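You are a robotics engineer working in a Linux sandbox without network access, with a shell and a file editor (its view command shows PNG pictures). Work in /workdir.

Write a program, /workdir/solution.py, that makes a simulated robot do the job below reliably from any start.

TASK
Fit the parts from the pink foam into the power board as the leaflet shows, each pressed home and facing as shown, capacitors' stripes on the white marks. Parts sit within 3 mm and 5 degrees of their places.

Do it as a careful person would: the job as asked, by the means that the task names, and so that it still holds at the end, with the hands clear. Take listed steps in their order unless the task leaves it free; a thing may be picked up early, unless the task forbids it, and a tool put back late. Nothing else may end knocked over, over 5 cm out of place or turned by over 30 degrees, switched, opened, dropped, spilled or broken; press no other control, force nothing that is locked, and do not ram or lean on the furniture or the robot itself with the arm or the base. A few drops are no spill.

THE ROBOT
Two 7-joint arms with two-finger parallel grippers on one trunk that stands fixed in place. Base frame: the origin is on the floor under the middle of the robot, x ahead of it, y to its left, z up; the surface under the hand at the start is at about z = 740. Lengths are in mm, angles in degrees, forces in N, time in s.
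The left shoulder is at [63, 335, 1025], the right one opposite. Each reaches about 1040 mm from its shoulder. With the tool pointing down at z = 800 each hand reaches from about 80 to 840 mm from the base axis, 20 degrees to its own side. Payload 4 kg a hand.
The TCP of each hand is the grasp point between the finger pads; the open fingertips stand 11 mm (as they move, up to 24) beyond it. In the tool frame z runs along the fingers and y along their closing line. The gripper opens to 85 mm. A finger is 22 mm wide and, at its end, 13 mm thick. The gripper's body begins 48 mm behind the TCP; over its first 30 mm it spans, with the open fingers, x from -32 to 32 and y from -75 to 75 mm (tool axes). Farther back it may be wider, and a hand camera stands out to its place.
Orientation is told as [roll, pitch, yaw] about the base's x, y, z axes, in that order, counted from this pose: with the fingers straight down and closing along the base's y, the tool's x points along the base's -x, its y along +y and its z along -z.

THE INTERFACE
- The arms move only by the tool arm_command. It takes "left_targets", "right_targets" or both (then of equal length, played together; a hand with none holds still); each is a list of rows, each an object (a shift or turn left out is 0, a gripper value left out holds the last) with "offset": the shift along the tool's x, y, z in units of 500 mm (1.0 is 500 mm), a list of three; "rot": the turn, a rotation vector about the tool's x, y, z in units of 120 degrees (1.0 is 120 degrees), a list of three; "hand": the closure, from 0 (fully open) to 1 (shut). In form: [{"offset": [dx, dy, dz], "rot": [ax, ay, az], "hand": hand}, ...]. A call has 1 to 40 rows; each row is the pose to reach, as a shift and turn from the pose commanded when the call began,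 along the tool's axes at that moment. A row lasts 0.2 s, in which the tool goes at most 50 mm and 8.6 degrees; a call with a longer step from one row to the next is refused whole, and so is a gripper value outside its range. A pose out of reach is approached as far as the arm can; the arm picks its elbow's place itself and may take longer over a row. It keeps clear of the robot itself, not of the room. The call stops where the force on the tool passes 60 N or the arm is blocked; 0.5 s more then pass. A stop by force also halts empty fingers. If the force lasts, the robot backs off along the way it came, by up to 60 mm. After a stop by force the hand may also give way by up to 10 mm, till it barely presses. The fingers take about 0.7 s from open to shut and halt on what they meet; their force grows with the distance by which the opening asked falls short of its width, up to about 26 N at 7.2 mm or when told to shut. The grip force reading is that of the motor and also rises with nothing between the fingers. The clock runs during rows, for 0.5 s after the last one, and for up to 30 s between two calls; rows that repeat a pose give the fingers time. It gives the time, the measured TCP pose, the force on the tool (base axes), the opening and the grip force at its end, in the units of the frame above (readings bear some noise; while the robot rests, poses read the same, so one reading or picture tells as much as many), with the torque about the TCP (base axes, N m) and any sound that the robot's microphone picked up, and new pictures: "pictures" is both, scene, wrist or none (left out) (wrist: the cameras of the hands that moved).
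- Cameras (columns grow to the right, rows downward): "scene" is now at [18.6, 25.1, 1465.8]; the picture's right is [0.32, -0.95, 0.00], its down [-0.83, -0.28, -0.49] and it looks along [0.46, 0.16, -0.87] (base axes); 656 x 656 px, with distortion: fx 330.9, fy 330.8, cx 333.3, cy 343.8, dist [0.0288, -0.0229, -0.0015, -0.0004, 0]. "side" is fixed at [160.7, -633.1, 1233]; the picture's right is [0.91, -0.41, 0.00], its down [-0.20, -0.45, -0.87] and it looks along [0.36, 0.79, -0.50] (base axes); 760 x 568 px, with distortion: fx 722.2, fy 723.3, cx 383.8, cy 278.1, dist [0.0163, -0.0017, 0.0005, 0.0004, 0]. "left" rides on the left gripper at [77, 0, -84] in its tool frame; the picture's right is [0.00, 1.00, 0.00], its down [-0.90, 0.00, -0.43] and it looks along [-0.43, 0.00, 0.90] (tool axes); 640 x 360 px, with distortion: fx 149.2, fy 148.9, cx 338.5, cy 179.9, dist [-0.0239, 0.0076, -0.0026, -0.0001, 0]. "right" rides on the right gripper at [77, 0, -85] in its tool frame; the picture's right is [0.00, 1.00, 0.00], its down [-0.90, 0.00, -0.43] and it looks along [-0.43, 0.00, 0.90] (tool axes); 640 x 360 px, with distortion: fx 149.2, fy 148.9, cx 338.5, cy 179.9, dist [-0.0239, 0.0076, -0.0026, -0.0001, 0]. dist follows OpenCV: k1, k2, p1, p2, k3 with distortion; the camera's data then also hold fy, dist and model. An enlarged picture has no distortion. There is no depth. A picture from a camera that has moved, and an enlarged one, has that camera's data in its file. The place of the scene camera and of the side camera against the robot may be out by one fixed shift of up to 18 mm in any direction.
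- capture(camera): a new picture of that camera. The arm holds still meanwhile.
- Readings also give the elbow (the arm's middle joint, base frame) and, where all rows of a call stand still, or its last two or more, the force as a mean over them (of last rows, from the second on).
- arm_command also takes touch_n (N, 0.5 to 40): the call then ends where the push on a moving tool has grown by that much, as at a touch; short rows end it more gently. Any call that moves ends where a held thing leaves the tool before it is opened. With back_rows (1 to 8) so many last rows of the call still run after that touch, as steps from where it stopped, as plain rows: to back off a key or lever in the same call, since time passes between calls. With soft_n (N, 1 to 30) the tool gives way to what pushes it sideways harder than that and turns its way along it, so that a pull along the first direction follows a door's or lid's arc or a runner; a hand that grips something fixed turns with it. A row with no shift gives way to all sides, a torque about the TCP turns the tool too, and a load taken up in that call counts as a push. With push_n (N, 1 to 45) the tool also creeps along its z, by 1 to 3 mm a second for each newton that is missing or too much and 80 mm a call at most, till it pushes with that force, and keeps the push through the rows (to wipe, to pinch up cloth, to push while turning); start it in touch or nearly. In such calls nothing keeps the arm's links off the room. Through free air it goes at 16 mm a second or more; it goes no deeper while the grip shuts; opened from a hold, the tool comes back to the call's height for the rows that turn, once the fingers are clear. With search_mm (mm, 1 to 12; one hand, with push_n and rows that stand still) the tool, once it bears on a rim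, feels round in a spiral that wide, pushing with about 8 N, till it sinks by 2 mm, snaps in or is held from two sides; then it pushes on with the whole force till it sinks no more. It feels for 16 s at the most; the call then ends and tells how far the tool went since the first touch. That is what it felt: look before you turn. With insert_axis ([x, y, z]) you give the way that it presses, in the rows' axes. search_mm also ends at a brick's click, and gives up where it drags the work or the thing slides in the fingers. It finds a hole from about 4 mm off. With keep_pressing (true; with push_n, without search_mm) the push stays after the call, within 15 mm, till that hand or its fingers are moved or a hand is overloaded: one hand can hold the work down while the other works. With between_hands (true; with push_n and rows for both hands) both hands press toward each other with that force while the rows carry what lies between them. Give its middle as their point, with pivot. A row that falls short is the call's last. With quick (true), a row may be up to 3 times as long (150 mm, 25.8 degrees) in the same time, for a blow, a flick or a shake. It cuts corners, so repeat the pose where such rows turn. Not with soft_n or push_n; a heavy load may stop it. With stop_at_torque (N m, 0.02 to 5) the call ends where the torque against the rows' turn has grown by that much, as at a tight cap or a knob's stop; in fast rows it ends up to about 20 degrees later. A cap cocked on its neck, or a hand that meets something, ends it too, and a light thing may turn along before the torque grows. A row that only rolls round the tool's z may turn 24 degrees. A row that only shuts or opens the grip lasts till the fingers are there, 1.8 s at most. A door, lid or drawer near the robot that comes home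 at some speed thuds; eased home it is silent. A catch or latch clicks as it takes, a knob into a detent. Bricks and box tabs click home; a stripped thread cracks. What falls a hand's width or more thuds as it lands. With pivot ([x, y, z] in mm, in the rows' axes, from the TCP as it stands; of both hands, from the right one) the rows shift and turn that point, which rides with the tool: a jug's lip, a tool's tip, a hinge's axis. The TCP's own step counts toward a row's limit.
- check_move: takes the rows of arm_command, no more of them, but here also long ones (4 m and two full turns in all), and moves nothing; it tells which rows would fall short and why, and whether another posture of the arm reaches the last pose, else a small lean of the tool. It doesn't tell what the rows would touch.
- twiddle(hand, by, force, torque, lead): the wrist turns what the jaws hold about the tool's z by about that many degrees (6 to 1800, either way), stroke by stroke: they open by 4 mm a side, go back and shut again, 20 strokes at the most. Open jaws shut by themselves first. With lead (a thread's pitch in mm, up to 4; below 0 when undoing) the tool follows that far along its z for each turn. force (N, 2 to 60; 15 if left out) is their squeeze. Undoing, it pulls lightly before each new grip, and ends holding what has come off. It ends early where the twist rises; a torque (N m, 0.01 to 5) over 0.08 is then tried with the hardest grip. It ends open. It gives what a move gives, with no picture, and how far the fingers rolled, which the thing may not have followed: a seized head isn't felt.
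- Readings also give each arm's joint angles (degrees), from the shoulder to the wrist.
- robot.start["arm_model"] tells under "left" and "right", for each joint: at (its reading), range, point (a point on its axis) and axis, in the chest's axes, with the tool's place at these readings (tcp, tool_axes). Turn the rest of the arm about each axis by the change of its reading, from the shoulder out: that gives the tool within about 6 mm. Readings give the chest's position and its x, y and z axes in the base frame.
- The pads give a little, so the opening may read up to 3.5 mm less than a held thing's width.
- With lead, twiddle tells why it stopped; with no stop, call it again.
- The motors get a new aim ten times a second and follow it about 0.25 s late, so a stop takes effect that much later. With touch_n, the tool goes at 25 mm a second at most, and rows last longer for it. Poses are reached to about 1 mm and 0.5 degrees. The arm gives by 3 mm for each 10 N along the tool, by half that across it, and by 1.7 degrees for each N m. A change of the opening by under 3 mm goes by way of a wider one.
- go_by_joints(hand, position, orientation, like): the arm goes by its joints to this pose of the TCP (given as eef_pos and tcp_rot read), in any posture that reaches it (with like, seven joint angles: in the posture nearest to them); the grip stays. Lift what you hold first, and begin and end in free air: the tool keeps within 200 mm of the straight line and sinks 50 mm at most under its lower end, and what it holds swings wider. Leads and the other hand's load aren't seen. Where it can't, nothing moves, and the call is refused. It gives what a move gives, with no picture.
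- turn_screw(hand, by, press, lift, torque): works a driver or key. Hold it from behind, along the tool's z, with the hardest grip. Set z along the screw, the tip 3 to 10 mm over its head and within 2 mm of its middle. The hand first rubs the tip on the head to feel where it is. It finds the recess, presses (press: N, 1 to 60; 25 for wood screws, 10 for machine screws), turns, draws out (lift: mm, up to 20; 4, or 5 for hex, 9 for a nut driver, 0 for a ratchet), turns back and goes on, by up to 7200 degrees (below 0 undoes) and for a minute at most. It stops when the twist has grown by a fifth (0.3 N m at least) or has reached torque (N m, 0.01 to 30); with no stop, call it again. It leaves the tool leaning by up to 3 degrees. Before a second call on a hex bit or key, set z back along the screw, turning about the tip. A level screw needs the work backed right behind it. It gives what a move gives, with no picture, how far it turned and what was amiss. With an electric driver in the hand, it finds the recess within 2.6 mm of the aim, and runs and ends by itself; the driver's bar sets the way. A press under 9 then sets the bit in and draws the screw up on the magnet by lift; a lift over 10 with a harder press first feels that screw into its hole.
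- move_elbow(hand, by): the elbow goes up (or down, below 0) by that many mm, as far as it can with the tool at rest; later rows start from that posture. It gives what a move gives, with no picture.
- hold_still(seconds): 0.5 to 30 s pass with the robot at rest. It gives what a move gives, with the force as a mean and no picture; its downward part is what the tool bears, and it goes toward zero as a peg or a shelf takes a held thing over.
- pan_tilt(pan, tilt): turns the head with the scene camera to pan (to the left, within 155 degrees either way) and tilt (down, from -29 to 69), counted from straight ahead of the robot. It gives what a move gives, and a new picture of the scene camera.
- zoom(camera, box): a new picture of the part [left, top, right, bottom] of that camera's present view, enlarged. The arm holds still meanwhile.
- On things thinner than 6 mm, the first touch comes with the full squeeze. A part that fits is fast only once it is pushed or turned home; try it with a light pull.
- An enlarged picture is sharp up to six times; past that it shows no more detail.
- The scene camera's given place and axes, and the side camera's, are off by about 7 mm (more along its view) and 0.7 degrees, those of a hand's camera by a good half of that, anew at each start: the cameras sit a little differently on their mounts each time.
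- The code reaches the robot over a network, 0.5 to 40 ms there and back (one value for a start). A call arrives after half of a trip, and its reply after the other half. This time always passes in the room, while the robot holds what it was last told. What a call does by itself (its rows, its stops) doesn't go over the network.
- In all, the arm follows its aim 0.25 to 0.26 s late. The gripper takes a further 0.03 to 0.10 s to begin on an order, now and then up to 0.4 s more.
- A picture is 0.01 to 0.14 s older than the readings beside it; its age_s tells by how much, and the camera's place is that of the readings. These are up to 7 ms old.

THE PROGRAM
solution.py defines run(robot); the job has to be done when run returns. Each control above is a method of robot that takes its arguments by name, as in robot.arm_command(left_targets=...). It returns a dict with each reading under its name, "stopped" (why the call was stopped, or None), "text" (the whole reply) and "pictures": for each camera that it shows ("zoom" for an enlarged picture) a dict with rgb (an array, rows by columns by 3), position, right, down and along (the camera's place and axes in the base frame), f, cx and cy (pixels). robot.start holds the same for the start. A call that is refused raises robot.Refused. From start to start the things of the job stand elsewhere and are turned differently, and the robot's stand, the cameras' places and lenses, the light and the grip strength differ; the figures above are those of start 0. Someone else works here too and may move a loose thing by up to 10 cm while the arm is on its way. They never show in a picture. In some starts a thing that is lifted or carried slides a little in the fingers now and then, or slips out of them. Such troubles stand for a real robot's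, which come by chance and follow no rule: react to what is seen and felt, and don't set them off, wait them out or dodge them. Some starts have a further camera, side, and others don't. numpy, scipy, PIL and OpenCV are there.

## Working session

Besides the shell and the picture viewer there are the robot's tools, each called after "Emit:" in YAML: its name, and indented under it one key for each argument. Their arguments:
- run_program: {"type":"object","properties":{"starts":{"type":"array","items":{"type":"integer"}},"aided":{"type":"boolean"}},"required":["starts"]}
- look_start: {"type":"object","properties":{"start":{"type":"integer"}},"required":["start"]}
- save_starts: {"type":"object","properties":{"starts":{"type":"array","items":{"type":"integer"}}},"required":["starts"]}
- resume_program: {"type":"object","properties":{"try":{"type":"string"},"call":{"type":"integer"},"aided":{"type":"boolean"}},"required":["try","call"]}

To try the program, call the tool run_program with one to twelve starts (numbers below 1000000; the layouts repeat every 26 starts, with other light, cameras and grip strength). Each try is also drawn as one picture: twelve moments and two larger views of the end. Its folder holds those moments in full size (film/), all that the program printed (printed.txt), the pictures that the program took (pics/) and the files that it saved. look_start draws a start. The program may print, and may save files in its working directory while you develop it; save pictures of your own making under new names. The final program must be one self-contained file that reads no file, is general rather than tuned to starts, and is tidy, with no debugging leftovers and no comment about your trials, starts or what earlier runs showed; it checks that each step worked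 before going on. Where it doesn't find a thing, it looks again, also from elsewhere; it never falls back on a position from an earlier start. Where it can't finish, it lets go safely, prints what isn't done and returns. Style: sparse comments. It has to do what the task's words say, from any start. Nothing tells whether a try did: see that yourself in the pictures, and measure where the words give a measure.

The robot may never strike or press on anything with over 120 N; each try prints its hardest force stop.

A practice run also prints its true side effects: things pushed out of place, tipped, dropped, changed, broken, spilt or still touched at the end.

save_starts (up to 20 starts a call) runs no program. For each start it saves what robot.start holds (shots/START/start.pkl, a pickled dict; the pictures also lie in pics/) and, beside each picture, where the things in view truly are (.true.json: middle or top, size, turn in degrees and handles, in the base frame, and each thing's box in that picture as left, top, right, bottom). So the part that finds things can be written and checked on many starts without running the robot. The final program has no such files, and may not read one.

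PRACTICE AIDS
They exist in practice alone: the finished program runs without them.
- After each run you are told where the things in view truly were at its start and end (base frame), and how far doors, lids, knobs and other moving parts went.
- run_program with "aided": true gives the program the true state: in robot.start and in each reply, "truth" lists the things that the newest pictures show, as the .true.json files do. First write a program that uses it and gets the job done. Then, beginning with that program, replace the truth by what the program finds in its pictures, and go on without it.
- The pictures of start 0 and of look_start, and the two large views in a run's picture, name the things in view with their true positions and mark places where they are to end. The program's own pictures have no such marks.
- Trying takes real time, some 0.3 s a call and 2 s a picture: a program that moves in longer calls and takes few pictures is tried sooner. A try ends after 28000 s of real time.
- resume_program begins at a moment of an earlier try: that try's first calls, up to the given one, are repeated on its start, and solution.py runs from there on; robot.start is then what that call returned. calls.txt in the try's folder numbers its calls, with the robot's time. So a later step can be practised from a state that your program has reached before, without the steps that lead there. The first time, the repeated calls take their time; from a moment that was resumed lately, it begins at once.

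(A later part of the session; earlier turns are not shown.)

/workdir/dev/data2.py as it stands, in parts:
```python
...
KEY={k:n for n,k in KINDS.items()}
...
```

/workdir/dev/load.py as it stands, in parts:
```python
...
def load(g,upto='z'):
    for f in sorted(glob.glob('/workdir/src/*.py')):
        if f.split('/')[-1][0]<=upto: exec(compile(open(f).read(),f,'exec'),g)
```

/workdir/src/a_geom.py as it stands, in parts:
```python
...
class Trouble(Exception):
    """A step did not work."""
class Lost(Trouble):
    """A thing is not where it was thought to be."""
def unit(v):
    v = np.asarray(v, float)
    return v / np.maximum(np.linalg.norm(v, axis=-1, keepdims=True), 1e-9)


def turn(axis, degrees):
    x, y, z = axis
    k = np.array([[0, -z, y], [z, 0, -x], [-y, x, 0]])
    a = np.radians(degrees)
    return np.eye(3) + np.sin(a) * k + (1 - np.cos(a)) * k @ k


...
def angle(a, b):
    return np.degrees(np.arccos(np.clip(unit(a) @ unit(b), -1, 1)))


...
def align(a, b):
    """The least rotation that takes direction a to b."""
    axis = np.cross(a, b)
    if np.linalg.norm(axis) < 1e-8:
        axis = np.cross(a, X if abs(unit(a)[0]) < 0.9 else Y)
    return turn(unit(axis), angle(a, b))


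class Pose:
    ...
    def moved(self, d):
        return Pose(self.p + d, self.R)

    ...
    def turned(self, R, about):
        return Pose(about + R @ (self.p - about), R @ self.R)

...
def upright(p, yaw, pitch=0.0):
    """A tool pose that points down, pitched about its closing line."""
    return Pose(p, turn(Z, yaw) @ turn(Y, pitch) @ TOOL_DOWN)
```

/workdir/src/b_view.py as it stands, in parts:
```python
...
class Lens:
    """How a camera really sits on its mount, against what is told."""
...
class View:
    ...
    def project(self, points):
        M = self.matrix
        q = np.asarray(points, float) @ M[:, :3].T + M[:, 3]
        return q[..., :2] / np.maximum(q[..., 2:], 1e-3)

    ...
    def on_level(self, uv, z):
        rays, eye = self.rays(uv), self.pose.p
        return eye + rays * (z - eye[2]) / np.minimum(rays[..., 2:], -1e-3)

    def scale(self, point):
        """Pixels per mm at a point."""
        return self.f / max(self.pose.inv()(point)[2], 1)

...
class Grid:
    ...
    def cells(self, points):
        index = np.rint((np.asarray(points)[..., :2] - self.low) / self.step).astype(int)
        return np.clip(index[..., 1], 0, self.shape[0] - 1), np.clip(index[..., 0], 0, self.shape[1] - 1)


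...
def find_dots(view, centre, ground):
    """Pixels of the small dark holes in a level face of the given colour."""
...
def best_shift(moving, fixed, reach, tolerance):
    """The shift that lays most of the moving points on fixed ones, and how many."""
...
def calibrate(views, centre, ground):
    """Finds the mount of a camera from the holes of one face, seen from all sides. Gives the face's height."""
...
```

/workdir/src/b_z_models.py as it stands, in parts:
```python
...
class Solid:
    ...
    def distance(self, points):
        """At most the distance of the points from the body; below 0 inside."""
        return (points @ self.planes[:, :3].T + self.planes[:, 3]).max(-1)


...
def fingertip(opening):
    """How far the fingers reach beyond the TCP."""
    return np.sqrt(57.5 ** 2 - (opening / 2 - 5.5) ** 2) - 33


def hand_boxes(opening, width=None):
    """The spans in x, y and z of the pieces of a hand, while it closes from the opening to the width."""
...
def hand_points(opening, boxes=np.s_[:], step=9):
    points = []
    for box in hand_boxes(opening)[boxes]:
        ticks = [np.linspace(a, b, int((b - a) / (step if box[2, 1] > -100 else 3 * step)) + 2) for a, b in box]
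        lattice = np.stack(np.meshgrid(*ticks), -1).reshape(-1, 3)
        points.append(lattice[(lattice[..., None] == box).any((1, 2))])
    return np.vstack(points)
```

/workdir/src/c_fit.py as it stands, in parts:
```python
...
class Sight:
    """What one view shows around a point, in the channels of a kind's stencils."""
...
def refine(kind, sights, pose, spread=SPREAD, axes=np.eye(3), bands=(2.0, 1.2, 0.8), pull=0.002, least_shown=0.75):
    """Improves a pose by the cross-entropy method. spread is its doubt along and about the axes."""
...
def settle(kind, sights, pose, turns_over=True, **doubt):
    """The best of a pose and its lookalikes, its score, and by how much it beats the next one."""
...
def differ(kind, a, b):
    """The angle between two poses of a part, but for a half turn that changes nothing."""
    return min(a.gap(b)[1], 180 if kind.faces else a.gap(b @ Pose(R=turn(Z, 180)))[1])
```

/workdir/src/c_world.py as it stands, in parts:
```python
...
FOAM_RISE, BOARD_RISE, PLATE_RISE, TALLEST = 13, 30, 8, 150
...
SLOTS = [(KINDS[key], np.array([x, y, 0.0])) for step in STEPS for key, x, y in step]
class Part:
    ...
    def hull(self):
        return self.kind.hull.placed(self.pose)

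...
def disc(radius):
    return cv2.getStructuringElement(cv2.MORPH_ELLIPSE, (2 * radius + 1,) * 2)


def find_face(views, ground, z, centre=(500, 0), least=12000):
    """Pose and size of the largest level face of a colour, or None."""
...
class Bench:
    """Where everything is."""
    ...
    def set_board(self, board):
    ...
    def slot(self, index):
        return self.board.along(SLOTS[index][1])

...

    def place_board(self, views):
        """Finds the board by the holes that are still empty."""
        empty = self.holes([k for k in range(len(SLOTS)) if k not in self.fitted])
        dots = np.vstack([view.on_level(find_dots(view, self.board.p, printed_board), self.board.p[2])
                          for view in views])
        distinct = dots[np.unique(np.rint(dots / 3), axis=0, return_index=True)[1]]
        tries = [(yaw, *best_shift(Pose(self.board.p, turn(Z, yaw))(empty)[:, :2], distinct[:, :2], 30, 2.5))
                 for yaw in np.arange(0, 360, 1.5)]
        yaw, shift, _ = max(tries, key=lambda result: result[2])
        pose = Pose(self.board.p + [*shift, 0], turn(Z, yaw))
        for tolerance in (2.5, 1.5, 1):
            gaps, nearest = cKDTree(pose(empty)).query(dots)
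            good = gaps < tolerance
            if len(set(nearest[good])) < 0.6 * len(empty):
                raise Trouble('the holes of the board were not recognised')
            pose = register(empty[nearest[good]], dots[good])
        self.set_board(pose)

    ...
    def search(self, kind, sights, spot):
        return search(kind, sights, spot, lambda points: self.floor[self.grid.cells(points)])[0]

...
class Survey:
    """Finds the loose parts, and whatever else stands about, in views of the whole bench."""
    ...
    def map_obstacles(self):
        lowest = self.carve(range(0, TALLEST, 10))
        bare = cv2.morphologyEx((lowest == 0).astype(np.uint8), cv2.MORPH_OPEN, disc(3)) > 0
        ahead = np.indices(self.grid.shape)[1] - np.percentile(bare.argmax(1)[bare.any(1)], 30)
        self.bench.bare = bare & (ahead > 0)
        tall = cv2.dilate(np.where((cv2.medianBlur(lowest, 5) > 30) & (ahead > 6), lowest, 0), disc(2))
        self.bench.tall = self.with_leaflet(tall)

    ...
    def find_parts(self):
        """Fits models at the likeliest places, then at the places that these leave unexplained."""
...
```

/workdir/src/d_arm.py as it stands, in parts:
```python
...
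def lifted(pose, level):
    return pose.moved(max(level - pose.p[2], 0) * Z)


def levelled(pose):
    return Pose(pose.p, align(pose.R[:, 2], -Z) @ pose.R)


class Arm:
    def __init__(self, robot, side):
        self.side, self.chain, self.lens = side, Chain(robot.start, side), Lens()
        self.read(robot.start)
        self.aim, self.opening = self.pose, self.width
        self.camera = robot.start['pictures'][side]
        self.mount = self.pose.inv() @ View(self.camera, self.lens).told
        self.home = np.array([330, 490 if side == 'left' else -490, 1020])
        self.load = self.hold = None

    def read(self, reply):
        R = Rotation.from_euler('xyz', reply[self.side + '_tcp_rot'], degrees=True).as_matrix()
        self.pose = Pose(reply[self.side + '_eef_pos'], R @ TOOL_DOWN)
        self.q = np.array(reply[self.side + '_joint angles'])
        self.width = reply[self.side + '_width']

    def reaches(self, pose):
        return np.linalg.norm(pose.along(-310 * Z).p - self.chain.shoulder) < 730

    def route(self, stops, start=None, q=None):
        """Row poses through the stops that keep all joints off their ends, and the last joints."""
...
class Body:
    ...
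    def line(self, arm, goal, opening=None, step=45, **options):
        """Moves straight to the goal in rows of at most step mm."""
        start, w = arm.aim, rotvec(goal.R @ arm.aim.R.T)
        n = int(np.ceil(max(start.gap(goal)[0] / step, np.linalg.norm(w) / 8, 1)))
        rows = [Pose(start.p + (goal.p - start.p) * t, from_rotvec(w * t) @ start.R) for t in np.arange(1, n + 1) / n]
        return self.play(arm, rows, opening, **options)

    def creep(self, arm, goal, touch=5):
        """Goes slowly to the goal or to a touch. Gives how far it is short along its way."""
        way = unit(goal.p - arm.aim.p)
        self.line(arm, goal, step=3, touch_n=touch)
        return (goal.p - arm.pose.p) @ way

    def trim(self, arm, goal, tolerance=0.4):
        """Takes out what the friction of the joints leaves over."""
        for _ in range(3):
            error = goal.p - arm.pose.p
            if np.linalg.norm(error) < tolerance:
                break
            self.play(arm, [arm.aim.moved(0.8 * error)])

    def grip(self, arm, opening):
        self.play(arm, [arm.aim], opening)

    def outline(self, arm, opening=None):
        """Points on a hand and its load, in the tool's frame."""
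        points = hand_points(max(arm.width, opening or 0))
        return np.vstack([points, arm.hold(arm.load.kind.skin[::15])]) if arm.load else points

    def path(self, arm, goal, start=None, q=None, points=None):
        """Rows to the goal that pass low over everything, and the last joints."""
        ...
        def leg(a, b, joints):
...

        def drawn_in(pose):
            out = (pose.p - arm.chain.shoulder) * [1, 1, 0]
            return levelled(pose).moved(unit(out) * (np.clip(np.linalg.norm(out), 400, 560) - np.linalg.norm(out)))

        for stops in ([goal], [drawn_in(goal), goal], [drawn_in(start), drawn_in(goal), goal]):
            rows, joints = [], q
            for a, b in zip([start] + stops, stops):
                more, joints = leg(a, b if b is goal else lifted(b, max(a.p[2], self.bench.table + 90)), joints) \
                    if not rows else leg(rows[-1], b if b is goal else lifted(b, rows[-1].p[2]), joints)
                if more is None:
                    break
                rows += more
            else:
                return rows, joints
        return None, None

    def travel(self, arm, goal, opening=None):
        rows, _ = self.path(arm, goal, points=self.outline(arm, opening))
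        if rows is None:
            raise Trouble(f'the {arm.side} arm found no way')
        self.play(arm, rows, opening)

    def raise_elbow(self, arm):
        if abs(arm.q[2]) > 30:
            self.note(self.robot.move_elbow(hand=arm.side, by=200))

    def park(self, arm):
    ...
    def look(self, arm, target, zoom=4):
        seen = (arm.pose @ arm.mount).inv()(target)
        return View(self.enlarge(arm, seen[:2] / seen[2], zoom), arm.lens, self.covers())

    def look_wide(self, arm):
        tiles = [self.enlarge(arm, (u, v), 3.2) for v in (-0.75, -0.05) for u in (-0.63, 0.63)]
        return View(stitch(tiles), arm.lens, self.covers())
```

```bash
cd /workdir && python3 - <<'E'
s=open('/workdir/src/d_arm.py').read()
a=s.index("        def drawn_in(pose):"); b=s.index("    def travel(self")
s=s[:a]+'''        def drawn_in(pose):
            out = (pose.p - arm.chain.shoulder) * [1, 1, 0]
            near = levelled(pose).moved(unit(out) * np.clip(np.linalg.norm(out), 400, 560) - out)
            return lifted(near, near.p[2] - self.bench.headroom(near(points), skyline))

        for stops in ([goal], [drawn_in(goal), goal], [drawn_in(start), drawn_in(goal), goal]):
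            rows, joints = [], q
            for a, b in zip([start] + stops, stops):
                more, joints = leg(a, b, joints)
                if more is None:
                    break
                rows += more
            else:
                return rows, joints
        return None, None

'''+s[b:]
open('/workdir/src/d_arm.py','w').write(s)

s=open('/workdir/src/c_world.py').read()
s=s.replace('''    def place_board(self, views):''','''    def skyline(self):
        """The height that a travelling hand keeps above."""
        return cv2.dilate(np.maximum(self.relief() + 8, self.table + 45), disc(5))

    def headroom(self, points, heights):
        return (points[:, 2] - heights[self.grid.cells(points)]).min()

    def obstacles(self, part):
        """Points on all that is around a part."""
        heights, points = self.relief(part), self.grid.points()
        near = np.linalg.norm(points - part.middle * [1, 1, 0], axis=-1) < 130
        drops = heights - cv2.erode(heights, np.ones((3, 3)))
        walls = [points[near & (drops > 3)] + (heights - share * drops)[near & (drops > 3)][:, None] * Z
                 for share in (0.25, 0.5, 0.75)]
        return np.vstack([points[near] + heights[near][:, None] * Z] + walls)

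    def free_spot(self, shoulders):
        """The place on the foam that has the most room and that both arms reach."""
        points = self.grid.points(self.foam.p[2])
        room = cv2.distanceTransform((self.relief() <= self.floor).astype(np.uint8), cv2.DIST_L2, 3) * self.grid.step
        edge = (self.foam_size / 2 - np.abs(self.foam.inv()(points)[..., :2])).min(-1)
        far = np.max([np.linalg.norm((points - shoulder)[..., :2], axis=-1) for shoulder in shoulders], 0)
        merit = np.minimum(room, 65) + np.minimum(edge, 55) - 0.3 * np.maximum(far, 600)
        return points[np.unravel_index(np.where(edge > 30, merit, -1e6).argmax(), self.grid.shape)]

    def place_board(self, views):''')
open('/workdir/src/c_world.py','w').write(s)
E
cat > src/e_grasp.py <<'E'


# ---------------------------------------------------------------- grasps

PAD, HOVER = 11, 45


def lip(kind):
    """How much of a part's top the giving hand leaves to the taking one."""
    return np.clip(0.4 * kind.height, 5.5, 9) + 1.5


def contact(points, tip):
    """How pads that end at z = tip meet points in the tool's frame: the middle, the width and how poor it is."""
    under = points[(np.abs(points[:, 0]) < PAD - 1) & (points[:, 2] < tip - 1)]
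    if len(under) < 12:
        return 0, 0, np.inf
    ends = under[:, 1].min(), under[:, 1].max()
    patches = [under[np.abs(under[:, 1] - y) < 0.5][:, ::2] for y in ends]
    first, last = np.max([p.min(0) for p in patches], 0), np.min([p.max(0) for p in patches], 0)
    bite, length, centre = tip - first[1], last[0] - first[0], points[:, 0].mean()
    lever = max(first[0] - centre, centre - last[0], 0)
    poor = max(9 - bite, 0) / 5 + max(10 - length, 0) / 8 + lever / 10
    return np.mean(ends), np.ptp(ends), poor if bite > 3.8 and (last > first - 0.8).all() else np.inf


def seated(kind, hold, opening):
    """The pose that a part takes in the tool's frame when the pads squeeze it."""
    axes = np.vstack([hold.R.T, -hold.R.T])
    across = axes[axes[:, 1].argmax()]
    if kind.rolls and abs(hold.R[1, 2]) < 0.7:
        across = Y - hold.R[1, 2] * hold.R[:, 2]
    hold = hold.turned(align(across, Y), hold(kind.middle))
    return hold.moved(-contact(hold(kind.skin), fingertip(opening))[0] * Y)


def resting(kind, hold):
    """The side on which a held part can lie with the least lean of the tool, as a direction in the tool's frame."""
    top = hold.R[:, 2]
    sides = [sign * axis for axis in hold.R.T[:2] for sign in (1, -1)]
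    if kind.rolls:
        sides = [Z - top[2] * top] if abs(top[2]) < 0.99 else [X, -X]
    if len(kind.pins) > 2:
        sides.append(-top)
    return unit(max(sides, key=lambda side: unit(side)[2] - 2 * abs(unit(side)[1]) - 0.01 * side[0]))


class Grasp:
    """A way to take a part. Its role is to 'fit' it, to 'give' it to the other hand or to 'move' it."""

    def __init__(self, arm, role, part, pose, width, opening, cost):
        self.arm, self.role, self.part, self.hold = arm, role, part, pose.inv() @ part.pose
        self.width, self.opening, self.cost = width, opening, cost

    @property
    def pose(self):
        return self.part.pose @ self.hold.inv()

    @property
    def hover(self):
        return self.pose.along(-HOVER * Z)


def orientations(part):
    """The turns of the tool in which the pads meet a part squarely, from above."""
    x, y, top = part.pose.R.T
    closings = [x, y]
    if part.kind.rolls:
        level = unit(np.cross(top, Z)) if abs(top[2]) < 0.99 else x
        closings = [turn(top, a) @ level for a in (range(0, 180, 20) if abs(top[2]) > 0.8 else (0,))]
    for closing, start in [(closing, top) for closing in closings] + [(top, x)]:
        if abs(closing[2]) < 0.65:
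            for pitch, side in itertools.product(range(0, 360, 15), (1, -1)):
                along = turn(closing, pitch) @ start
                if angle(along, -Z) < 50:
                    yield np.c_[np.cross(side * closing, along), side * closing, along]


def roles(part, R):
    """What a grasp with this turn of the tool is good for, and at what cost."""
    hold = Pose(R=R.T @ part.pose.R)
    top, lean = hold.R[:, 2], angle(R[:, 2], -Z) / 25
    off_top, endwise = angle(top, -Z), abs(top[1]) > 0.9
    if not endwise and off_top < 31:
        yield 'fit', lean + off_top / 30
    if not endwise and off_top > 89 and top[0] < 0.01:
        yield 'give', lean + (off_top - 90) / 60
    yield 'move', 3 + lean + 2 * endwise + max(angle(resting(part.kind, hold), Z) - 45, 0) / 8


def place_fingers(part, R, role, obstacles):
    """The best place of the pads for a turn of the tool: its cost, pose, width and opening."""
    kind, frame = part.kind, Pose(part.middle, R)
    own = frame.inv()(part.pose(kind.skin))
    deepest = own[:, 2].min() + (min(14, kind.height - 6) if role == 'fit' else 22)
    span = own[own[:, 2] < deepest + 2, 1]
    frame, own = frame.along((span.max() + span.min()) / 2 * Y), own - (span.max() + span.min()) / 2 * Y
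    others = frame.inv()(obstacles)
    others = others[(np.abs(others[:, :2]) < 139).all(1)]
    depths = np.full((280, 280), 1e3)
    np.minimum.at(depths, tuple((others[:, :2] + 140.5).astype(int).T), others[:, 2])

    slides = np.arange(int(own[:, 0].min()) - 6, own[:, 0].max() + 7, 1).astype(int)
    tips = np.full(len(slides), min(deepest, own[:, 2].max() + 3))
    if role == 'give':
        top = R.T @ part.pose.R[:, 2]
        spare = kind.height - lip(kind) - kind.middle[2] - top[0] * slides - PAD * abs(top[0])
        tips = np.minimum(tips, spare / max(top[2], 1e-3))

    best = (np.inf,)
    for play, doubt in ((5, 0), (3, 0.7), (1.5, 2)):
        if best[0] <= doubt:
            break
        width, limits = np.ptp(span), tips
        for index, (xs, ys, zs) in enumerate(hand_boxes(width + 2 * play, width)[:11]):
            side, below = (play / 2, 1.5) if index < 4 else (play + 1, 4)
            left, right = (np.array([xs, ys]) + [-side, side] + 140.5).astype(int).T
            profile = depths[:, left[1]:right[1] + 1].min(1)
            lows = np.array([profile[left[0] + slide:right[0] + slide + 1].min() for slide in slides])
            limits = np.minimum(limits, lows - zs[1] - below + fingertip(width))
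        for slide, tip in zip(slides, limits):
            _, held, poor = contact(own - slide * X, tip)
            cost = doubt + poor + abs(slide) / 50
            if cost < best[0] and held > width - 8:
                best = cost, frame.along((slide, 0, tip - fingertip(held))), held, width + 2 * play
    return best


def taking(kind, pose, across, side):
    """The pose and width with which the left hand takes a part by its top, with its x along a given line."""
    x = side * unit(across)
    z = unit(x * (x @ pose.R[:, 2]) - pose.R[:, 2])
    frame = Pose(pose(kind.middle * [1, 0, 0] + (kind.height - lip(kind) + 1.5) * Z), np.c_[x, np.cross(z, x), z])
    frame = frame.along(frame.inv()(pose(kind.middle)) * X)
    middle, width, _ = contact(frame.inv()(pose(kind.skin)), 0)
    return frame.along((0, middle, -fingertip(width))), width
E
cat > src/f_job.py <<'E'


# ---------------------------------------------------------------- the job

SURVEY = {'right': [(40, -250), (-140, -250), (-140, -20), (40, -20)], 'left': [(-140, 200), (40, 200)]}
CALIBRATION = [(0, 0, 230, 0), (0, -25, 190, 90), (60, 22, 220, -50), (120, 0, 230, 0), (180, 20, 220, -50),
               (90, -25, 190, 90)]
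INSPECTION = [(60, 75, 75), (60, -75, 75), (0, 0, 70)]


class Job(Body):

    # Finding things

    def find_foam(self):
        picture = self.robot.start['pictures']['scene']
        for pan, tilt in ((0, 60), (25, 55), (-25, 55), (0, 40), (None, None)):
            foam = find_face([(View(picture, Lens()), 1)], pinkish, 740 + FOAM_RISE, least=25000)
            if foam:
                self.bench = Bench(*foam, Pose(foam[0].p + (0, 360, BOARD_RISE - FOAM_RISE)))
                return
            if pan is not None:
                for arm in self.arms:
                    self.line(arm, Pose(arm.home, arm.aim.R))
                picture = self.robot.pan_tilt(pan=pan, tilt=tilt)['pictures']['scene']
        raise Trouble('the pink foam was not found')

    def vantage(self, arm, eye, yaw=0, pitch=0):
        """Brings a camera to a place, or as near as the arm gets."""
        pose = upright(np.zeros(3), yaw, pitch)
        inward, skyline = unit((arm.chain.shoulder - eye) * [1, 1, 0]), self.bench.skyline()
        for pull, more in itertools.product(range(0, 300, 30), (0, 15, -15)):
            goal = Pose(R=turn(Z, more) @ pose.R)
            goal.p = eye + pull * inward - goal.R @ arm.mount.p
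            if self.bench.headroom(goal(self.outline(arm)), skyline) > 0:
                rows, _ = self.path(arm, goal)
                if rows:
                    self.play(arm, rows, 85)
                    return True
        return False

    def circle(self, arm, centre, stands):
        sign = 1 if arm is self.left else -1
        return [self.look(arm, centre, 2.6) for yaw, pitch, height, back in stands
                if self.vantage(arm, centre + height * Z - back * turn(Z, sign * yaw) @ X, sign * yaw, pitch)]

    def overview(self, shift):
        views = []
        for arm in (self.right, self.left):
            self.park(self.other(arm))
            for place in SURVEY[arm.side]:
                if self.vantage(arm, self.bench.foam.p + (*place, 300 - FOAM_RISE) + shift):
                    views.append(self.look_wide(arm))
        return views

    def prepare(self):
        self.find_foam()
        views, bench = self.overview(np.zeros(3)), self.bench
        board = find_face([(view, 1) for view in views], orange, bench.board.p[2], least=25000)
        if not board:
            raise Trouble('the board was not found')
        bench.set_board(board[0])
        close = self.circle(self.left, bench.board.p, CALIBRATION)
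        bench.board.p[2] = calibrate(close + [v for v in views if v.lens is self.left.lens], bench.board.p, printed_board)
        self.park(self.left)
        above = self.circle(self.right, bench.foam.p, CALIBRATION)
        bench.foam.p[2] = calibrate(above + [v for v in views if v.lens is self.right.lens], bench.foam.p, pinkish)
        bench.table = (bench.foam.p[2] - FOAM_RISE + bench.board.p[2] - BOARD_RISE) / 2
        bench.place_board(close)
        self.take_stock(views)

    def take_stock(self, views):
        bench = self.bench
        foam = find_face([(view, 1) for view in views], pinkish, bench.foam.p[2], least=25000)
        if foam:
            bench.foam, bench.foam_size = foam
            bench.set_board(bench.board)
        survey = Survey(bench, views)
        survey.find_parts()
        survey.map_obstacles()

    def search_again(self):
        self.take_stock(self.overview(RANDOM.uniform((-40, -60, -50), (20, 60, 0))))

    def inspect(self, part):
        """Looks at a loose part from near by, and improves its pose and those of its neighbours."""
        bench, spot = self.bench, part.middle
        far = [np.linalg.norm((spot - arm.chain.shoulder)[:2]) for arm in self.arms]
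        arm = self.left if far[0] < (680 if part.pose.R[2, 2] > 0.8 else far[1]) and \
            (far[1] > 700 or part.pose.R[2, 2] > 0.8) else self.right
        self.park(self.other(arm))
        tangent, views = unit(np.cross(spot - arm.chain.shoulder, Z)), []
        skyline, points = bench.skyline(), self.outline(arm, 60)
        for tilt, yaw in itertools.product((0, 20, 35), sorted(range(-180, 180, 30), key=abs)):
            R = turn(tangent, tilt) @ turn(Z, yaw) @ levelled(arm.aim).R
            poses = [Pose(spot - R @ offset, R) for offset in INSPECTION]
            lacks = [max(-bench.headroom(pose(points), skyline), 0) for pose in poses]
            poses = [pose.moved(lack * Z) for pose, lack in zip(poses, lacks)]
            if max(lacks) < 45 and all(map(arm.reaches, poses)):
                rows, q = self.path(arm, poses[0], points=points)
                if rows and arm.route(poses[1:], poses[0], q)[0]:
                    break
        else:
            raise Trouble(f'the {part.kind.name} is out of reach')
        for pose in poses:
            self.travel(arm, pose, 60)
            views.append(self.look(arm, spot))
        self.raise_elbow(arm)
        self.recognise(part, views)
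        return views

    def recognise(self, part, views):
        bench, kind = self.bench, part.kind
        for other in bench.loose:
            if other is not part and np.linalg.norm(other.middle - part.middle) < kind.radius + other.kind.radius + 25:
                sights = bench.sights(other.kind, views, other.middle, without=other)
                if len(sights) > 1:
                    pose, score = refine(other.kind, sights, other.pose)
                    other.pose = pose if score > 0.15 else other.pose
        sights = bench.sights(kind, views, part.middle, without=part)
        guesses = [refine(kind, sights, pose) for pose in (part.pose, bench.search(kind, sights, part.middle))]
        part.pose, part.score, _ = settle(kind, sights, max(guesses, key=lambda guess: guess[1])[0])
        if part.score < 0.15:
            bench.phantoms.append((kind, part.middle))
            bench.loose.remove(part)
            raise Lost(f'the {kind.name} is not where it was seen')

    # Planning

    def plan(self, part, wanted=('fit', 'give', 'move'), index=None):
        """The best grasp that an arm can make, or None."""
        options = [(cost, role, R) for R in orientations(part) for role, cost in roles(part, R) if role in wanted]
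        obstacles, relief, best = self.bench.obstacles(part), self.bench.relief(part), None
        for cost, role, R in sorted(options, key=lambda option: option[0]):
            if best and cost >= best.cost:
                break
            arms = {'fit': [self.left], 'give': [self.right]}.get(role) or \
                sorted(self.arms, key=lambda arm: np.linalg.norm(arm.chain.shoulder - part.middle))
            arms = [arm for arm in arms if arm.reaches(Pose(part.middle, R).along(-HOVER * Z))]
            poor, *place = place_fingers(part, R, role, obstacles) if arms else [np.inf]
            if not place or self.bench.headroom(place[0](hand_points(place[2], np.s_[9:])), relief) < 8:
                continue
            cost += poor + 2.5 * sum(gap < 8 and twist < 20 for gap, twist in map(place[0].gap, part.failed))
            for arm in arms:
                grasp = Grasp(arm, role, part, *place, cost)
                if (not best or cost < best.cost) and self.feasible(grasp, index):
                    best = grasp
        return best

    def feasible(self, grasp, index):
        arm = grasp.arm
        rows, q = self.path(arm, grasp.hover, points=self.outline(arm, grasp.opening))
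        if rows and arm.route([grasp.pose, grasp.pose.moved(HOVER * Z)], grasp.hover, q)[0]:
            return grasp.role != 'fit' or bool(self.seat_poses(index, grasp.hold, grasp.opening, grasp.hover, q))
        return False

    def seat_poses(self, index, hold, opening, start=None, q=None):
        """The poses of the left hand that seat a held part, the nearest first."""
        bench, arm, found = self.bench, self.left, []
        for spin in (0,) if SLOTS[index][0].faces else (0, 180):
            goal = bench.slot(index) @ Pose(R=turn(Z, spin)) @ hold.inv()
            rows, end = self.path(arm, goal.moved(HOVER * Z), start, q)
            if rows and arm.route([goal], rows[-1], end)[0] and \
                    bench.headroom(goal(hand_points(opening, step=4)), bench.relief()) > 0:
                found.append((len(rows) + max(25 - arm.chain.room(end), 0) * 3, goal))
        return [goal for _, goal in sorted(found, key=lambda item: item[0])]

    def stations(self, kind):
        """Turns of the two hands' common frame over the foam, with the place where they meet."""
        for lean, shift in itertools.product((15, 0, 30, -15), (-15, -70, 40)):
            yield turn(Y, lean), self.bench.foam.p + shift * X

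    def clearance(self, centre, clouds):
        """How far a meeting of the hands must be raised."""
        return max(-self.bench.headroom(np.vstack(clouds), self.bench.skyline()), self.bench.table + 70 - centre[2]) + 5

    # Handling

    def pick(self, grasp, views):
        arm, part, bench = grasp.arm, grasp.part, self.bench
        self.park(self.other(arm))
        self.travel(arm, grasp.hover, grasp.opening)
        sights = bench.sights(part.kind, [self.look(arm, part.middle)], part.middle, without=part)
        if not sights or refine(part.kind, sights, part.pose, (0.7, 0.7, 0.7, 2, 2, 2), bands=(1.4, 0.8))[1] < 0.3 * part.score:
            part.failed.append(grasp.pose)
            raise Trouble(f'the {part.kind.name} has moved')
        goal = grasp.pose
        part.failed.append(goal)
        depth = fingertip(grasp.width) - grasp.hold(part.kind.skin)[:, 2].min()
        self.line(arm, goal.along(-(depth + 5) * Z))
        self.trim(arm, goal.along(-(depth + 5) * Z), 0.7)
        if self.creep(arm, goal) > 2.5:
            raise Trouble(f'a finger met something beside the {part.kind.name}')
        if arm.aim is arm.pose:
            self.line(arm, arm.aim.along(-0.7 * Z))
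        else:
            self.trim(arm, goal, 0.7)
        hold = arm.pose.inv() @ part.pose
        self.grip(arm, 0)
        if abs(arm.width - grasp.width + 0.5) > 2.5:
            self.grip(arm, grasp.opening)
            raise Trouble(f'the fingers did not close on the {part.kind.name} as planned')
        bench.loose.remove(part)
        arm.load, arm.hold = part, seated(part.kind, hold, arm.width)
        self.line(arm, arm.aim.moved(10 * Z), step=5)
        self.line(arm, arm.aim.moved((HOVER - 20) * Z))

    def put_down(self, arm):
        """Lays the load on the foam."""
        bench, part, hold = self.bench, arm.load, arm.hold
        self.park(self.other(arm))
        spot, down = bench.free_spot([a.chain.shoulder for a in self.arms]), resting(part.kind, hold)
        pitch = np.clip(np.degrees(np.arctan2(down[0], down[2])), -45, 45)
        points, relief = self.outline(arm), bench.relief()
        for yaw in sorted(range(-180, 180, 30), key=abs):
            R = turn(Z, yaw) @ levelled(arm.aim).R @ turn(Y, -pitch)
            goal = Pose(spot - R @ hold(part.kind.middle), R)
            rise = -bench.headroom(goal(points), relief)
            goal = goal.moved(rise * Z)
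            if goal(hold(part.kind.skin))[:, 2].min() < spot[2] + 6 and self.path(arm, goal.moved(HOVER * Z))[0] and \
                    arm.reaches(goal):
                break
        else:
            raise Trouble(f'there is no place to put the {part.kind.name} down')
        self.travel(arm, goal.moved(HOVER * Z))
        self.line(arm, goal.moved(8 * Z))
        self.creep(arm, goal.moved(-4 * Z), 3)
        self.line(arm, arm.aim.moved(0.6 * Z))
        part.pose, part.failed, arm.load = arm.pose @ hold, [], None
        bench.loose.append(part)
        self.line(arm, arm.aim, arm.width + 4)
        self.grip(arm, arm.width + 10)
        self.line(arm, arm.aim.along(-HOVER * Z))

    def measure(self, arm, turns_over):
        """Fits the pose of the load in the hand, from both hands' cameras."""
        kind, pose = arm.load.kind, arm.pose @ arm.hold
        centre = pose(kind.middle)
        sights = [Sight(self.look(eye, centre, 5), kind, centre) for eye in self.arms]
        axes = np.c_[np.cross(arm.pose.R[:, 1], pose.R[:, 2]), arm.pose.R[:, 1], pose.R[:, 2]]
        doubt = dict(spread=(2.5, 0.5, 2.5, 1, 6, 10 if kind.rolls else 1), axes=axes, least_shown=0.4)
        pose, score, _ = settle(kind, sights, pose, turns_over, **doubt)
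        if score < 0.1:
            raise Trouble(f'the {kind.name} was not recognised in the hand')
        arm.hold = arm.pose.inv() @ pose

    def meeting(self, index):
        """Poses of both hands for a hand-over, and the side of the left camera."""
        giver, taker = self.right, self.left
        kind, hold = giver.load.kind, giver.hold
        apart = angle(hold.R[:, 2], -Z)
        for (lean, centre), share in itertools.product(self.stations(kind), (0.5, 0.35, 0.65)):
            R = lean @ turn(X, share * apart) @ upright(centre, 90).R
            give = Pose(centre - R @ hold(kind.middle), R)
            for side in (1, -1):
                take, width = taking(kind, give @ hold, give.R[:, 1], side)
                rise = self.clearance(centre, [give(self.outline(giver)), take(hand_points(width + 10))]) * Z
                ready = take.moved(rise).along(-HOVER * Z)
                rows, q = self.path(taker, ready, points=hand_points(60))
                if rows and taker.chain.room(q) > 10 and self.path(giver, give.moved(rise))[0] and \
                        self.seat_poses(index, take.inv() @ give @ hold, width + 6, ready, q):
                    return give.moved(rise), ready, side
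        raise Trouble(f'there is no way to hand the {kind.name} over')

    def hand_over(self, index):
        giver, taker, part = self.right, self.left, self.right.load
        give, ready, side = self.meeting(index)
        self.travel(giver, give)
        self.travel(taker, ready, 60)
        self.measure(giver, False)
        pose = giver.pose @ giver.hold
        take, width = taking(part.kind, pose, giver.pose.R[:, 1], side)
        pads = pose.inv()(giver.pose([(x, 0, fingertip(giver.width)) for x in (-PAD, PAD)]))
        free = part.kind.height - pads[:, 2].max()
        if free < 5 or angle(pose.R[:, 2], -giver.pose.R[:, 2]) < 70:
            raise Trouble(f'the {part.kind.name} sits badly in the right hand')
        take = take.along(min(free - lip(part.kind) + 0.3, 0) * Z)
        near = take.along(-(lip(part.kind) + 3) * Z)
        self.line(taker, near, width + 10)
        self.trim(taker, near, 0.7)
        if self.creep(taker, take) > 2:
            raise Trouble(f'the left hand met something beside the {part.kind.name}')
        self.trim(taker, take, 0.5)
        self.grip(taker, 0)
        if abs(taker.width - width + 0.5) > 2.5:
            self.grip(taker, width + 10)
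            raise Trouble(f'the left hand did not close on the {part.kind.name} as planned')
        taker.load, taker.hold, giver.load = part, seated(part.kind, taker.pose.inv() @ pose, taker.width), None
        self.grip(giver, giver.width + 14)
        self.line(giver, giver.aim.along(-HOVER * Z))
        self.grip(giver, 60)

    def present(self):
        """Shows the left hand's load to the right camera."""
        kind, hold = self.left.load.kind, self.left.hold
        for (lean, centre), yaw in itertools.product(self.stations(kind), (180, 0)):
            R = lean @ turn(X, -45) @ upright(centre, yaw).R
            show = Pose(centre - R @ hold(kind.middle), R)
            watch = Pose(centre, lean @ turn(X, 45) @ upright(centre, 90).R).along((8, 0, -45 - kind.radius))
            rise = self.clearance(centre, [show(self.outline(self.left)), watch(hand_points(60))]) * Z
            if self.path(self.left, show.moved(rise))[0] and self.path(self.right, watch.moved(rise))[0]:
                self.park(self.right)
                self.travel(self.left, show.moved(rise))
                return self.travel(self.right, watch.moved(rise), 60)
        raise Trouble(f'there is no way to show the {kind.name} to the right camera')

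    def check_holes(self, index, view):
        """Shifts the board to where its empty holes are seen. Tells whether they were."""
        bench, spot = self.bench, self.bench.slot(index).p
        holes = bench.board(bench.holes([k for k in range(len(SLOTS)) if k not in bench.fitted]))
        dots = view.on_level(find_dots(view, spot, printed_board), spot[2])
        shift, count = best_shift(holes[np.linalg.norm(holes - spot, axis=1) < 60, :2], dots[:, :2], 3, 0.8)
        if count >= 2:
            bench.set_board(bench.board.moved((*shift, 0)))
        return count >= 2

    def find_board(self):
        self.park(self.right)
        views = self.circle(self.left, self.bench.board.p, CALIBRATION[::3])
        self.bench.place_board(views)

    def insert(self, index):
        """Sets the load's pins in their holes and pushes. Tells whether the part went in."""
        arm, bench, kind = self.left, self.bench, self.left.load.kind
        self.line(arm, arm.aim.along(-25 * Z))
        goals = self.seat_poses(index, arm.hold, arm.width + 6)
        if not goals:
            raise Trouble(f'there is no way to seat the {kind.name}')
        seat = bench.board.inv() @ goals[0]
        aside = goals[0].moved((HOVER + 5) * Z - (25 + kind.radius / 2) * levelled(goals[0]).R[:, 0])
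        self.travel(arm, aside if self.path(arm, aside)[0] else goals[0].moved(2 * HOVER * Z))
        view = self.look(arm, (bench.slot(index).p + arm.pose(arm.hold.p)) / 2, 3)
        self.check_holes(index, view)
        if self.has_slid(arm, view):
            return False
        goal = bench.board @ seat
        self.travel(arm, goal.moved(HOVER * Z))
        self.line(arm, goal.moved((PIN + 3) * Z), step=15)
        self.trim(arm, goal.moved((PIN + 3) * Z), 0.3)
        reply = self.play(arm, [arm.aim] * 3, push_n=15, search_mm=3, insert_axis=(-arm.aim.R[2]).tolist())
        miss = arm.pose.p - goal.p
        if np.linalg.norm(miss[:2]) < 3 and miss[2] < (3 if 'snap' in reply['text'] else 1.5):
            return True
        self.line(arm, arm.aim.moved(HOVER * Z), step=10)
        return False

    def has_slid(self, arm, view):
        kind, pose = arm.load.kind, arm.pose @ arm.hold
        centre = pose(kind.middle)
        doubt = dict(spread=(2, 0.5, 1, 1, 4, 1), axes=arm.pose.R, least_shown=0.4)
        seen, _ = refine(kind, [Sight(view, kind, centre)], pose, **doubt)
        corners = kind.hull.corners
        return np.linalg.norm(view.project(seen(corners)) - view.project(pose(corners)), axis=1).mean() > 1.5 * view.scale(centre)

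    def press(self, index):
        """Lets go of the part, presses it home and checks how it stands."""
        arm, bench, part = self.left, self.bench, self.left.load
        kind, slot, arm.load = part.kind, bench.slot(index), None
        part.pose, bench.fitted[index] = slot, part
        self.grip(arm, arm.width + 6)
        self.line(arm, arm.aim.along(-22 * Z))
        top = Pose(slot((0, 0, kind.height + fingertip(0))), levelled(arm.aim).R)
        self.line(arm, top.moved(9 * Z), 0)
        self.grip(arm, 0)
        self.creep(arm, top.moved(-6 * Z), 12)
        proud = arm.pose.p[2] - top.p[2]
        self.line(arm, top.moved(HOVER * Z), 60)
        sights = bench.sights(kind, [self.look(arm, part.middle, 5)], part.middle, without=part)
        pose, score, margin = settle(kind, sights, slot, False, spread=(1, 1, 1, 1, 1, 3), axes=slot.R)
        if abs(proud) > 2 or score < 0.1 or differ(kind, pose, slot) > 90 and margin > 0.02:
            part.pose = pose
            bench.loose.append(bench.fitted.pop(index))
            raise Trouble(f'the {kind.name} does not sit as it should')

    # The order of the work

    def fetch(self, index):
        """One try at getting a part into the left hand, with the right camera on it. Tells whether it is there."""
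        kind = SLOTS[index][0]
        parts = [part for part in self.bench.loose if part.kind is kind]
        if not parts:
            raise Lost(f'no {kind.name} was found')
        part = min(parts, key=lambda part: 0.3 * len(part.failed) - part.score)
        views = self.inspect(part)
        grasp = self.plan(part, index=index)
        if grasp is None:
            part.failed.append(part.pose)
            self.make_room(part)
            return False
        self.pick(grasp, views)
        if grasp.role == 'move':
            self.put_down(grasp.arm)
        elif grasp.role == 'give':
            self.hand_over(index)
        else:
            self.present()
        return grasp.role != 'move'

    def make_room(self, part):
        gap = lambda other: part.hull.distance(other.hull.corners).min()
        for other in sorted((other for other in self.bench.loose if other is not part and gap(other) < 35), key=gap):
            views = self.inspect(other)
            grasp = self.plan(other, ('move',))
            if grasp:
                self.pick(grasp, views)
                return self.put_down(grasp.arm)
        raise Trouble(f'no grasp was found for the {part.kind.name}')

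    def fit(self, index):
        if not self.fetch(index):
            return
        for _ in range(3):
            self.measure(self.left, False)
            if self.insert(index):
                return self.press(index)
            self.present()
        raise Trouble(f'the {SLOTS[index][0].name} did not go into its holes')

    def let_go(self):
        """Backs the hands off, and lays down what they hold."""
        for arm in sorted(self.arms, key=lambda arm: arm.load is not None):
            if not arm.load:
                self.grip(arm, max(arm.opening, arm.width + 6))
            if np.linalg.norm(arm.aim.p - arm.home) > 20:
                self.line(arm, arm.aim.along(-HOVER * Z))
        for arm in self.arms:
            if arm.load:
                self.put_down(arm)

    def work(self):
        self.prepare()
        first = 0
        for step in STEPS:
            indices, first = range(first, first + len(step)), first + len(step)
            for _ in range(12 + 4 * len(step)):
                left = [index for index in indices if index not in self.bench.fitted]
                if not left:
                    break
                try:
                    self.fit(left[0])
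                except Trouble as trouble:
                    print('trying again:', trouble)
                    self.let_go()
                    if isinstance(trouble, Lost):
                        self.search_again()
            else:
                raise Trouble('a step of the leaflet could not be finished')


def run(robot):
    job = Job(robot)
    try:
        job.work()
    except Trouble as trouble:
        print('stopped:', trouble)
    for arm in job.arms:
        job.park(arm)
    missing = [kind.name for index, (kind, _) in enumerate(SLOTS) if index not in job.bench.fitted]
    print('not fitted: ' + ', '.join(missing) if missing else 'all parts are fitted')
E
cat > dev/t21.py <<'E'
# offline planner test on surveyed benches
from data2 import *
class Fake:
    def __init__(s,start): s.start=start
def offline(s):
    B=pickle.load(open(f'/tmp/bench{s}.pkl','rb'))
    job=Job(Fake(pickle.load(open(f'/workdir/shots/{s}/start.pkl','rb'))))
    b=job.bench=Bench(Pose(*B['foam']),B['size'],Pose(*B['board'])); b.tall=B['tall'].astype(np.float32)
    b.loose=[Part(KINDS[k],Pose(p,R)) for k,p,R in B['parts']]
    for a in job.arms:
        rows,q=a.route([Pose(a.home,a.aim.R)])
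        if rows is None: print('no way home',a.side); continue
        a.q=q; a.aim=a.pose=rows[-1]
    return job
if __name__=='__main__':
  for s in map(int,sys.argv[1:]):
    job=offline(s); b=job.bench; out=[]
    for index,(kind,_) in enumerate(SLOTS):
        ps=[p for p in b.loose if p.kind is kind]
        if not ps: out.append(KEY[kind]+' missing'); continue
        p=ps[0]; t=time.time(); g=job.plan(p,index=index); t1=time.time()-t
        o=f'{KEY[kind]} '+('NONE' if g is None else f'{g.role}{g.arm.side[0]} c{g.cost:.1f} tilt{angle(g.pose.R[:,2],-Z):.0f} w{g.width:.0f}/{g.opening:.0f}')
        b.loose.remove(p)
        if g and g.role=='give':
            a=job.right; old=a.q,a.aim
            rows,q=job.path(a,g.hover); a.q,a.aim=q,g.hover; a.load=p; a.hold=seated(kind,g.hold,g.width); t=time.time()
            try:
                give,ready,side=job.meeting(index); o+=f' z{give.p[2]:.0f} s{side}'
            except Trouble as e: o+=' NOMEET'
            o+=' %.1f'%(time.time()-t); a.q,a.aim=old; a.load=None
        out.append(o+' t%.1f'%t1); p.pose=b.slot(index); b.fitted[index]=p
    print(s,' | '.join(out),flush=True)
E
cd dev && OMP_NUM_THREADS=1 python3 t21.py 1 2 9
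```

```text
no way home left
1 AC mover c8.4 tilt40 w10/16 t0.9 | DC giver c1.3 tilt1 w22/32 z820 s1 0.8 t0.4 | C4 giver c1.9 tilt5 w24/34 z823 s1 0.7 t0.2 | CX mover c5.5 tilt8 w18/34 t0.5 | CX mover c5.6 tilt13 w18/34 t0.8 | BD fitl c0.2 tilt4 w6/16 t0.5 | RY giver c1.0 tilt5 w20/30 z821 s1 0.9 t0.3 | C3 giver c1.2 tilt4 w13/23 z821 s1 0.2 t0.3 | C3 giver c2.6 tilt14 w13/23 z826 s1 0.3 t0.7 | C2 giver c0.3 tilt1 w16/26 z820 s1 0.2 t0.2 | C2 giver c0.5 tilt2 w16/26 z820 s1 0.3 t0.2 | C2 mover c3.3 tilt2 w16/26 t0.3 | LF giver c1.0 tilt15 w26/36 z826 s1 0.6 t0.6 | LF giver c0.3 tilt3 w26/36 z825 s1 0.8 t0.2 | T2 giver c0.6 tilt2 w23/33 z818 s1 0.7 t0.2 | T1 fitl c2.9 tilt31 w44/54 t0.4 | HS giver c0.2 tilt1 w40/50 z822 s1 0.7 t0.2 | HS giver c0.8 tilt12 w40/50 z827 s-1 0.4 t0.3 | C1 giver c0.0 tilt0 w30/40 z825 s1 0.2 t0.2
no way home left
2 AC giver c3.0 tilt25 w10/20 z903 s-1 1.4 t2.6 | DC giver c1.6 tilt4 w22/32 z822 s-1 0.7 t0.3 | C4 mover c3.1 tilt3 w24/34 t0.7 | CX giver c1.6 tilt4 w22/32 z823 s-1 1.1 t0.2 | CX giver c1.1 tilt0 w22/32 z822 s-1 0.6 t0.4 | BD fitl c0.0 tilt1 w6/16 t0.4 | RY giver c0.9 tilt2 w20/30 z820 s-1 0.8 t0.2 | C3 giver c1.2 tilt2 w13/23 z822 s-1 0.6 t0.2 | C3 giver c1.3 tilt0 w13/23 z821 s-1 0.5 t0.2 | C2 giver c0.3 tilt0 w16/26 z820 s-1 0.7 t0.2 | C2 giver c1.8 tilt15 w16/26 z827 s1 0.5 t0.4 | C2 fitl c0.7 tilt4 w16/26 t0.9 | LF giver c0.2 tilt1 w26/36 z825 s-1 0.7 t0.2 | LF giver c0.3 tilt2 w26/36 z825 s-1 0.8 t0.2 | T2 giver c0.6 tilt2 w23/33 z818 s-1 0.8 t0.2 | T1 fitl c0.0 tilt1 w44/54 t0.5 | HS giver c1.1 tilt5 w40/50 z829 s-1 0.6 t0.3 | HS giver c0.7 tilt15 w40/50 z824 s-1 0.7 t0.3 | C1 giver c0.0 tilt0 w30/40 z825 s-1 0.7 t0.3
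no way home left
no way home right
9 AC giver c1.7 tilt3 w14/24 z822 s1 0.6 t0.4 | DC giver c1.5 tilt3 w22/32 z821 s1 0.8 t0.3 | C4 mover c3.6 tilt2 w24/34 t0.4 | CX giver c1.4 tilt3 w22/32 z823 s1 0.6 t0.4 | CX mover c5.4 tilt8 w18/34 t0.3 | BD fitl c1.2 tilt16 w6/16 t0.8 | RY mover c6.6 tilt2 w26/32 t0.8 | C3 giver c5.8 tilt1 w6/16 z818 s1 0.5 t1.0 | C3 giver c1.4 tilt2 w13/23 z821 s1 0.5 t0.3 | C2 mover c3.2 tilt0 w16/26 t0.5 | C2 mover c3.3 tilt1 w16/26 t0.6 | C2 giver c0.7 tilt2 w16/26 z821 s1 0.8 t0.2 | LF fitl c2.3 tilt31 w26/36 t0.8 | LF giver c1.0 tilt15 w26/36 z827 s-1 1.0 t0.2 | T2 fitl c1.0 tilt1 w23/33 t0.3 | T1 mover c3.7 tilt18 w44/54 t0.2 | HS giver c0.2 tilt1 w40/50 z822 s1 0.4 t0.3 | HS giver c0.7 tilt14 w40/50 z825 s1 0.3 t0.3 | C1 giver c2.6 tilt45 w30/40 z855 s-1 1.1 t0.5
```

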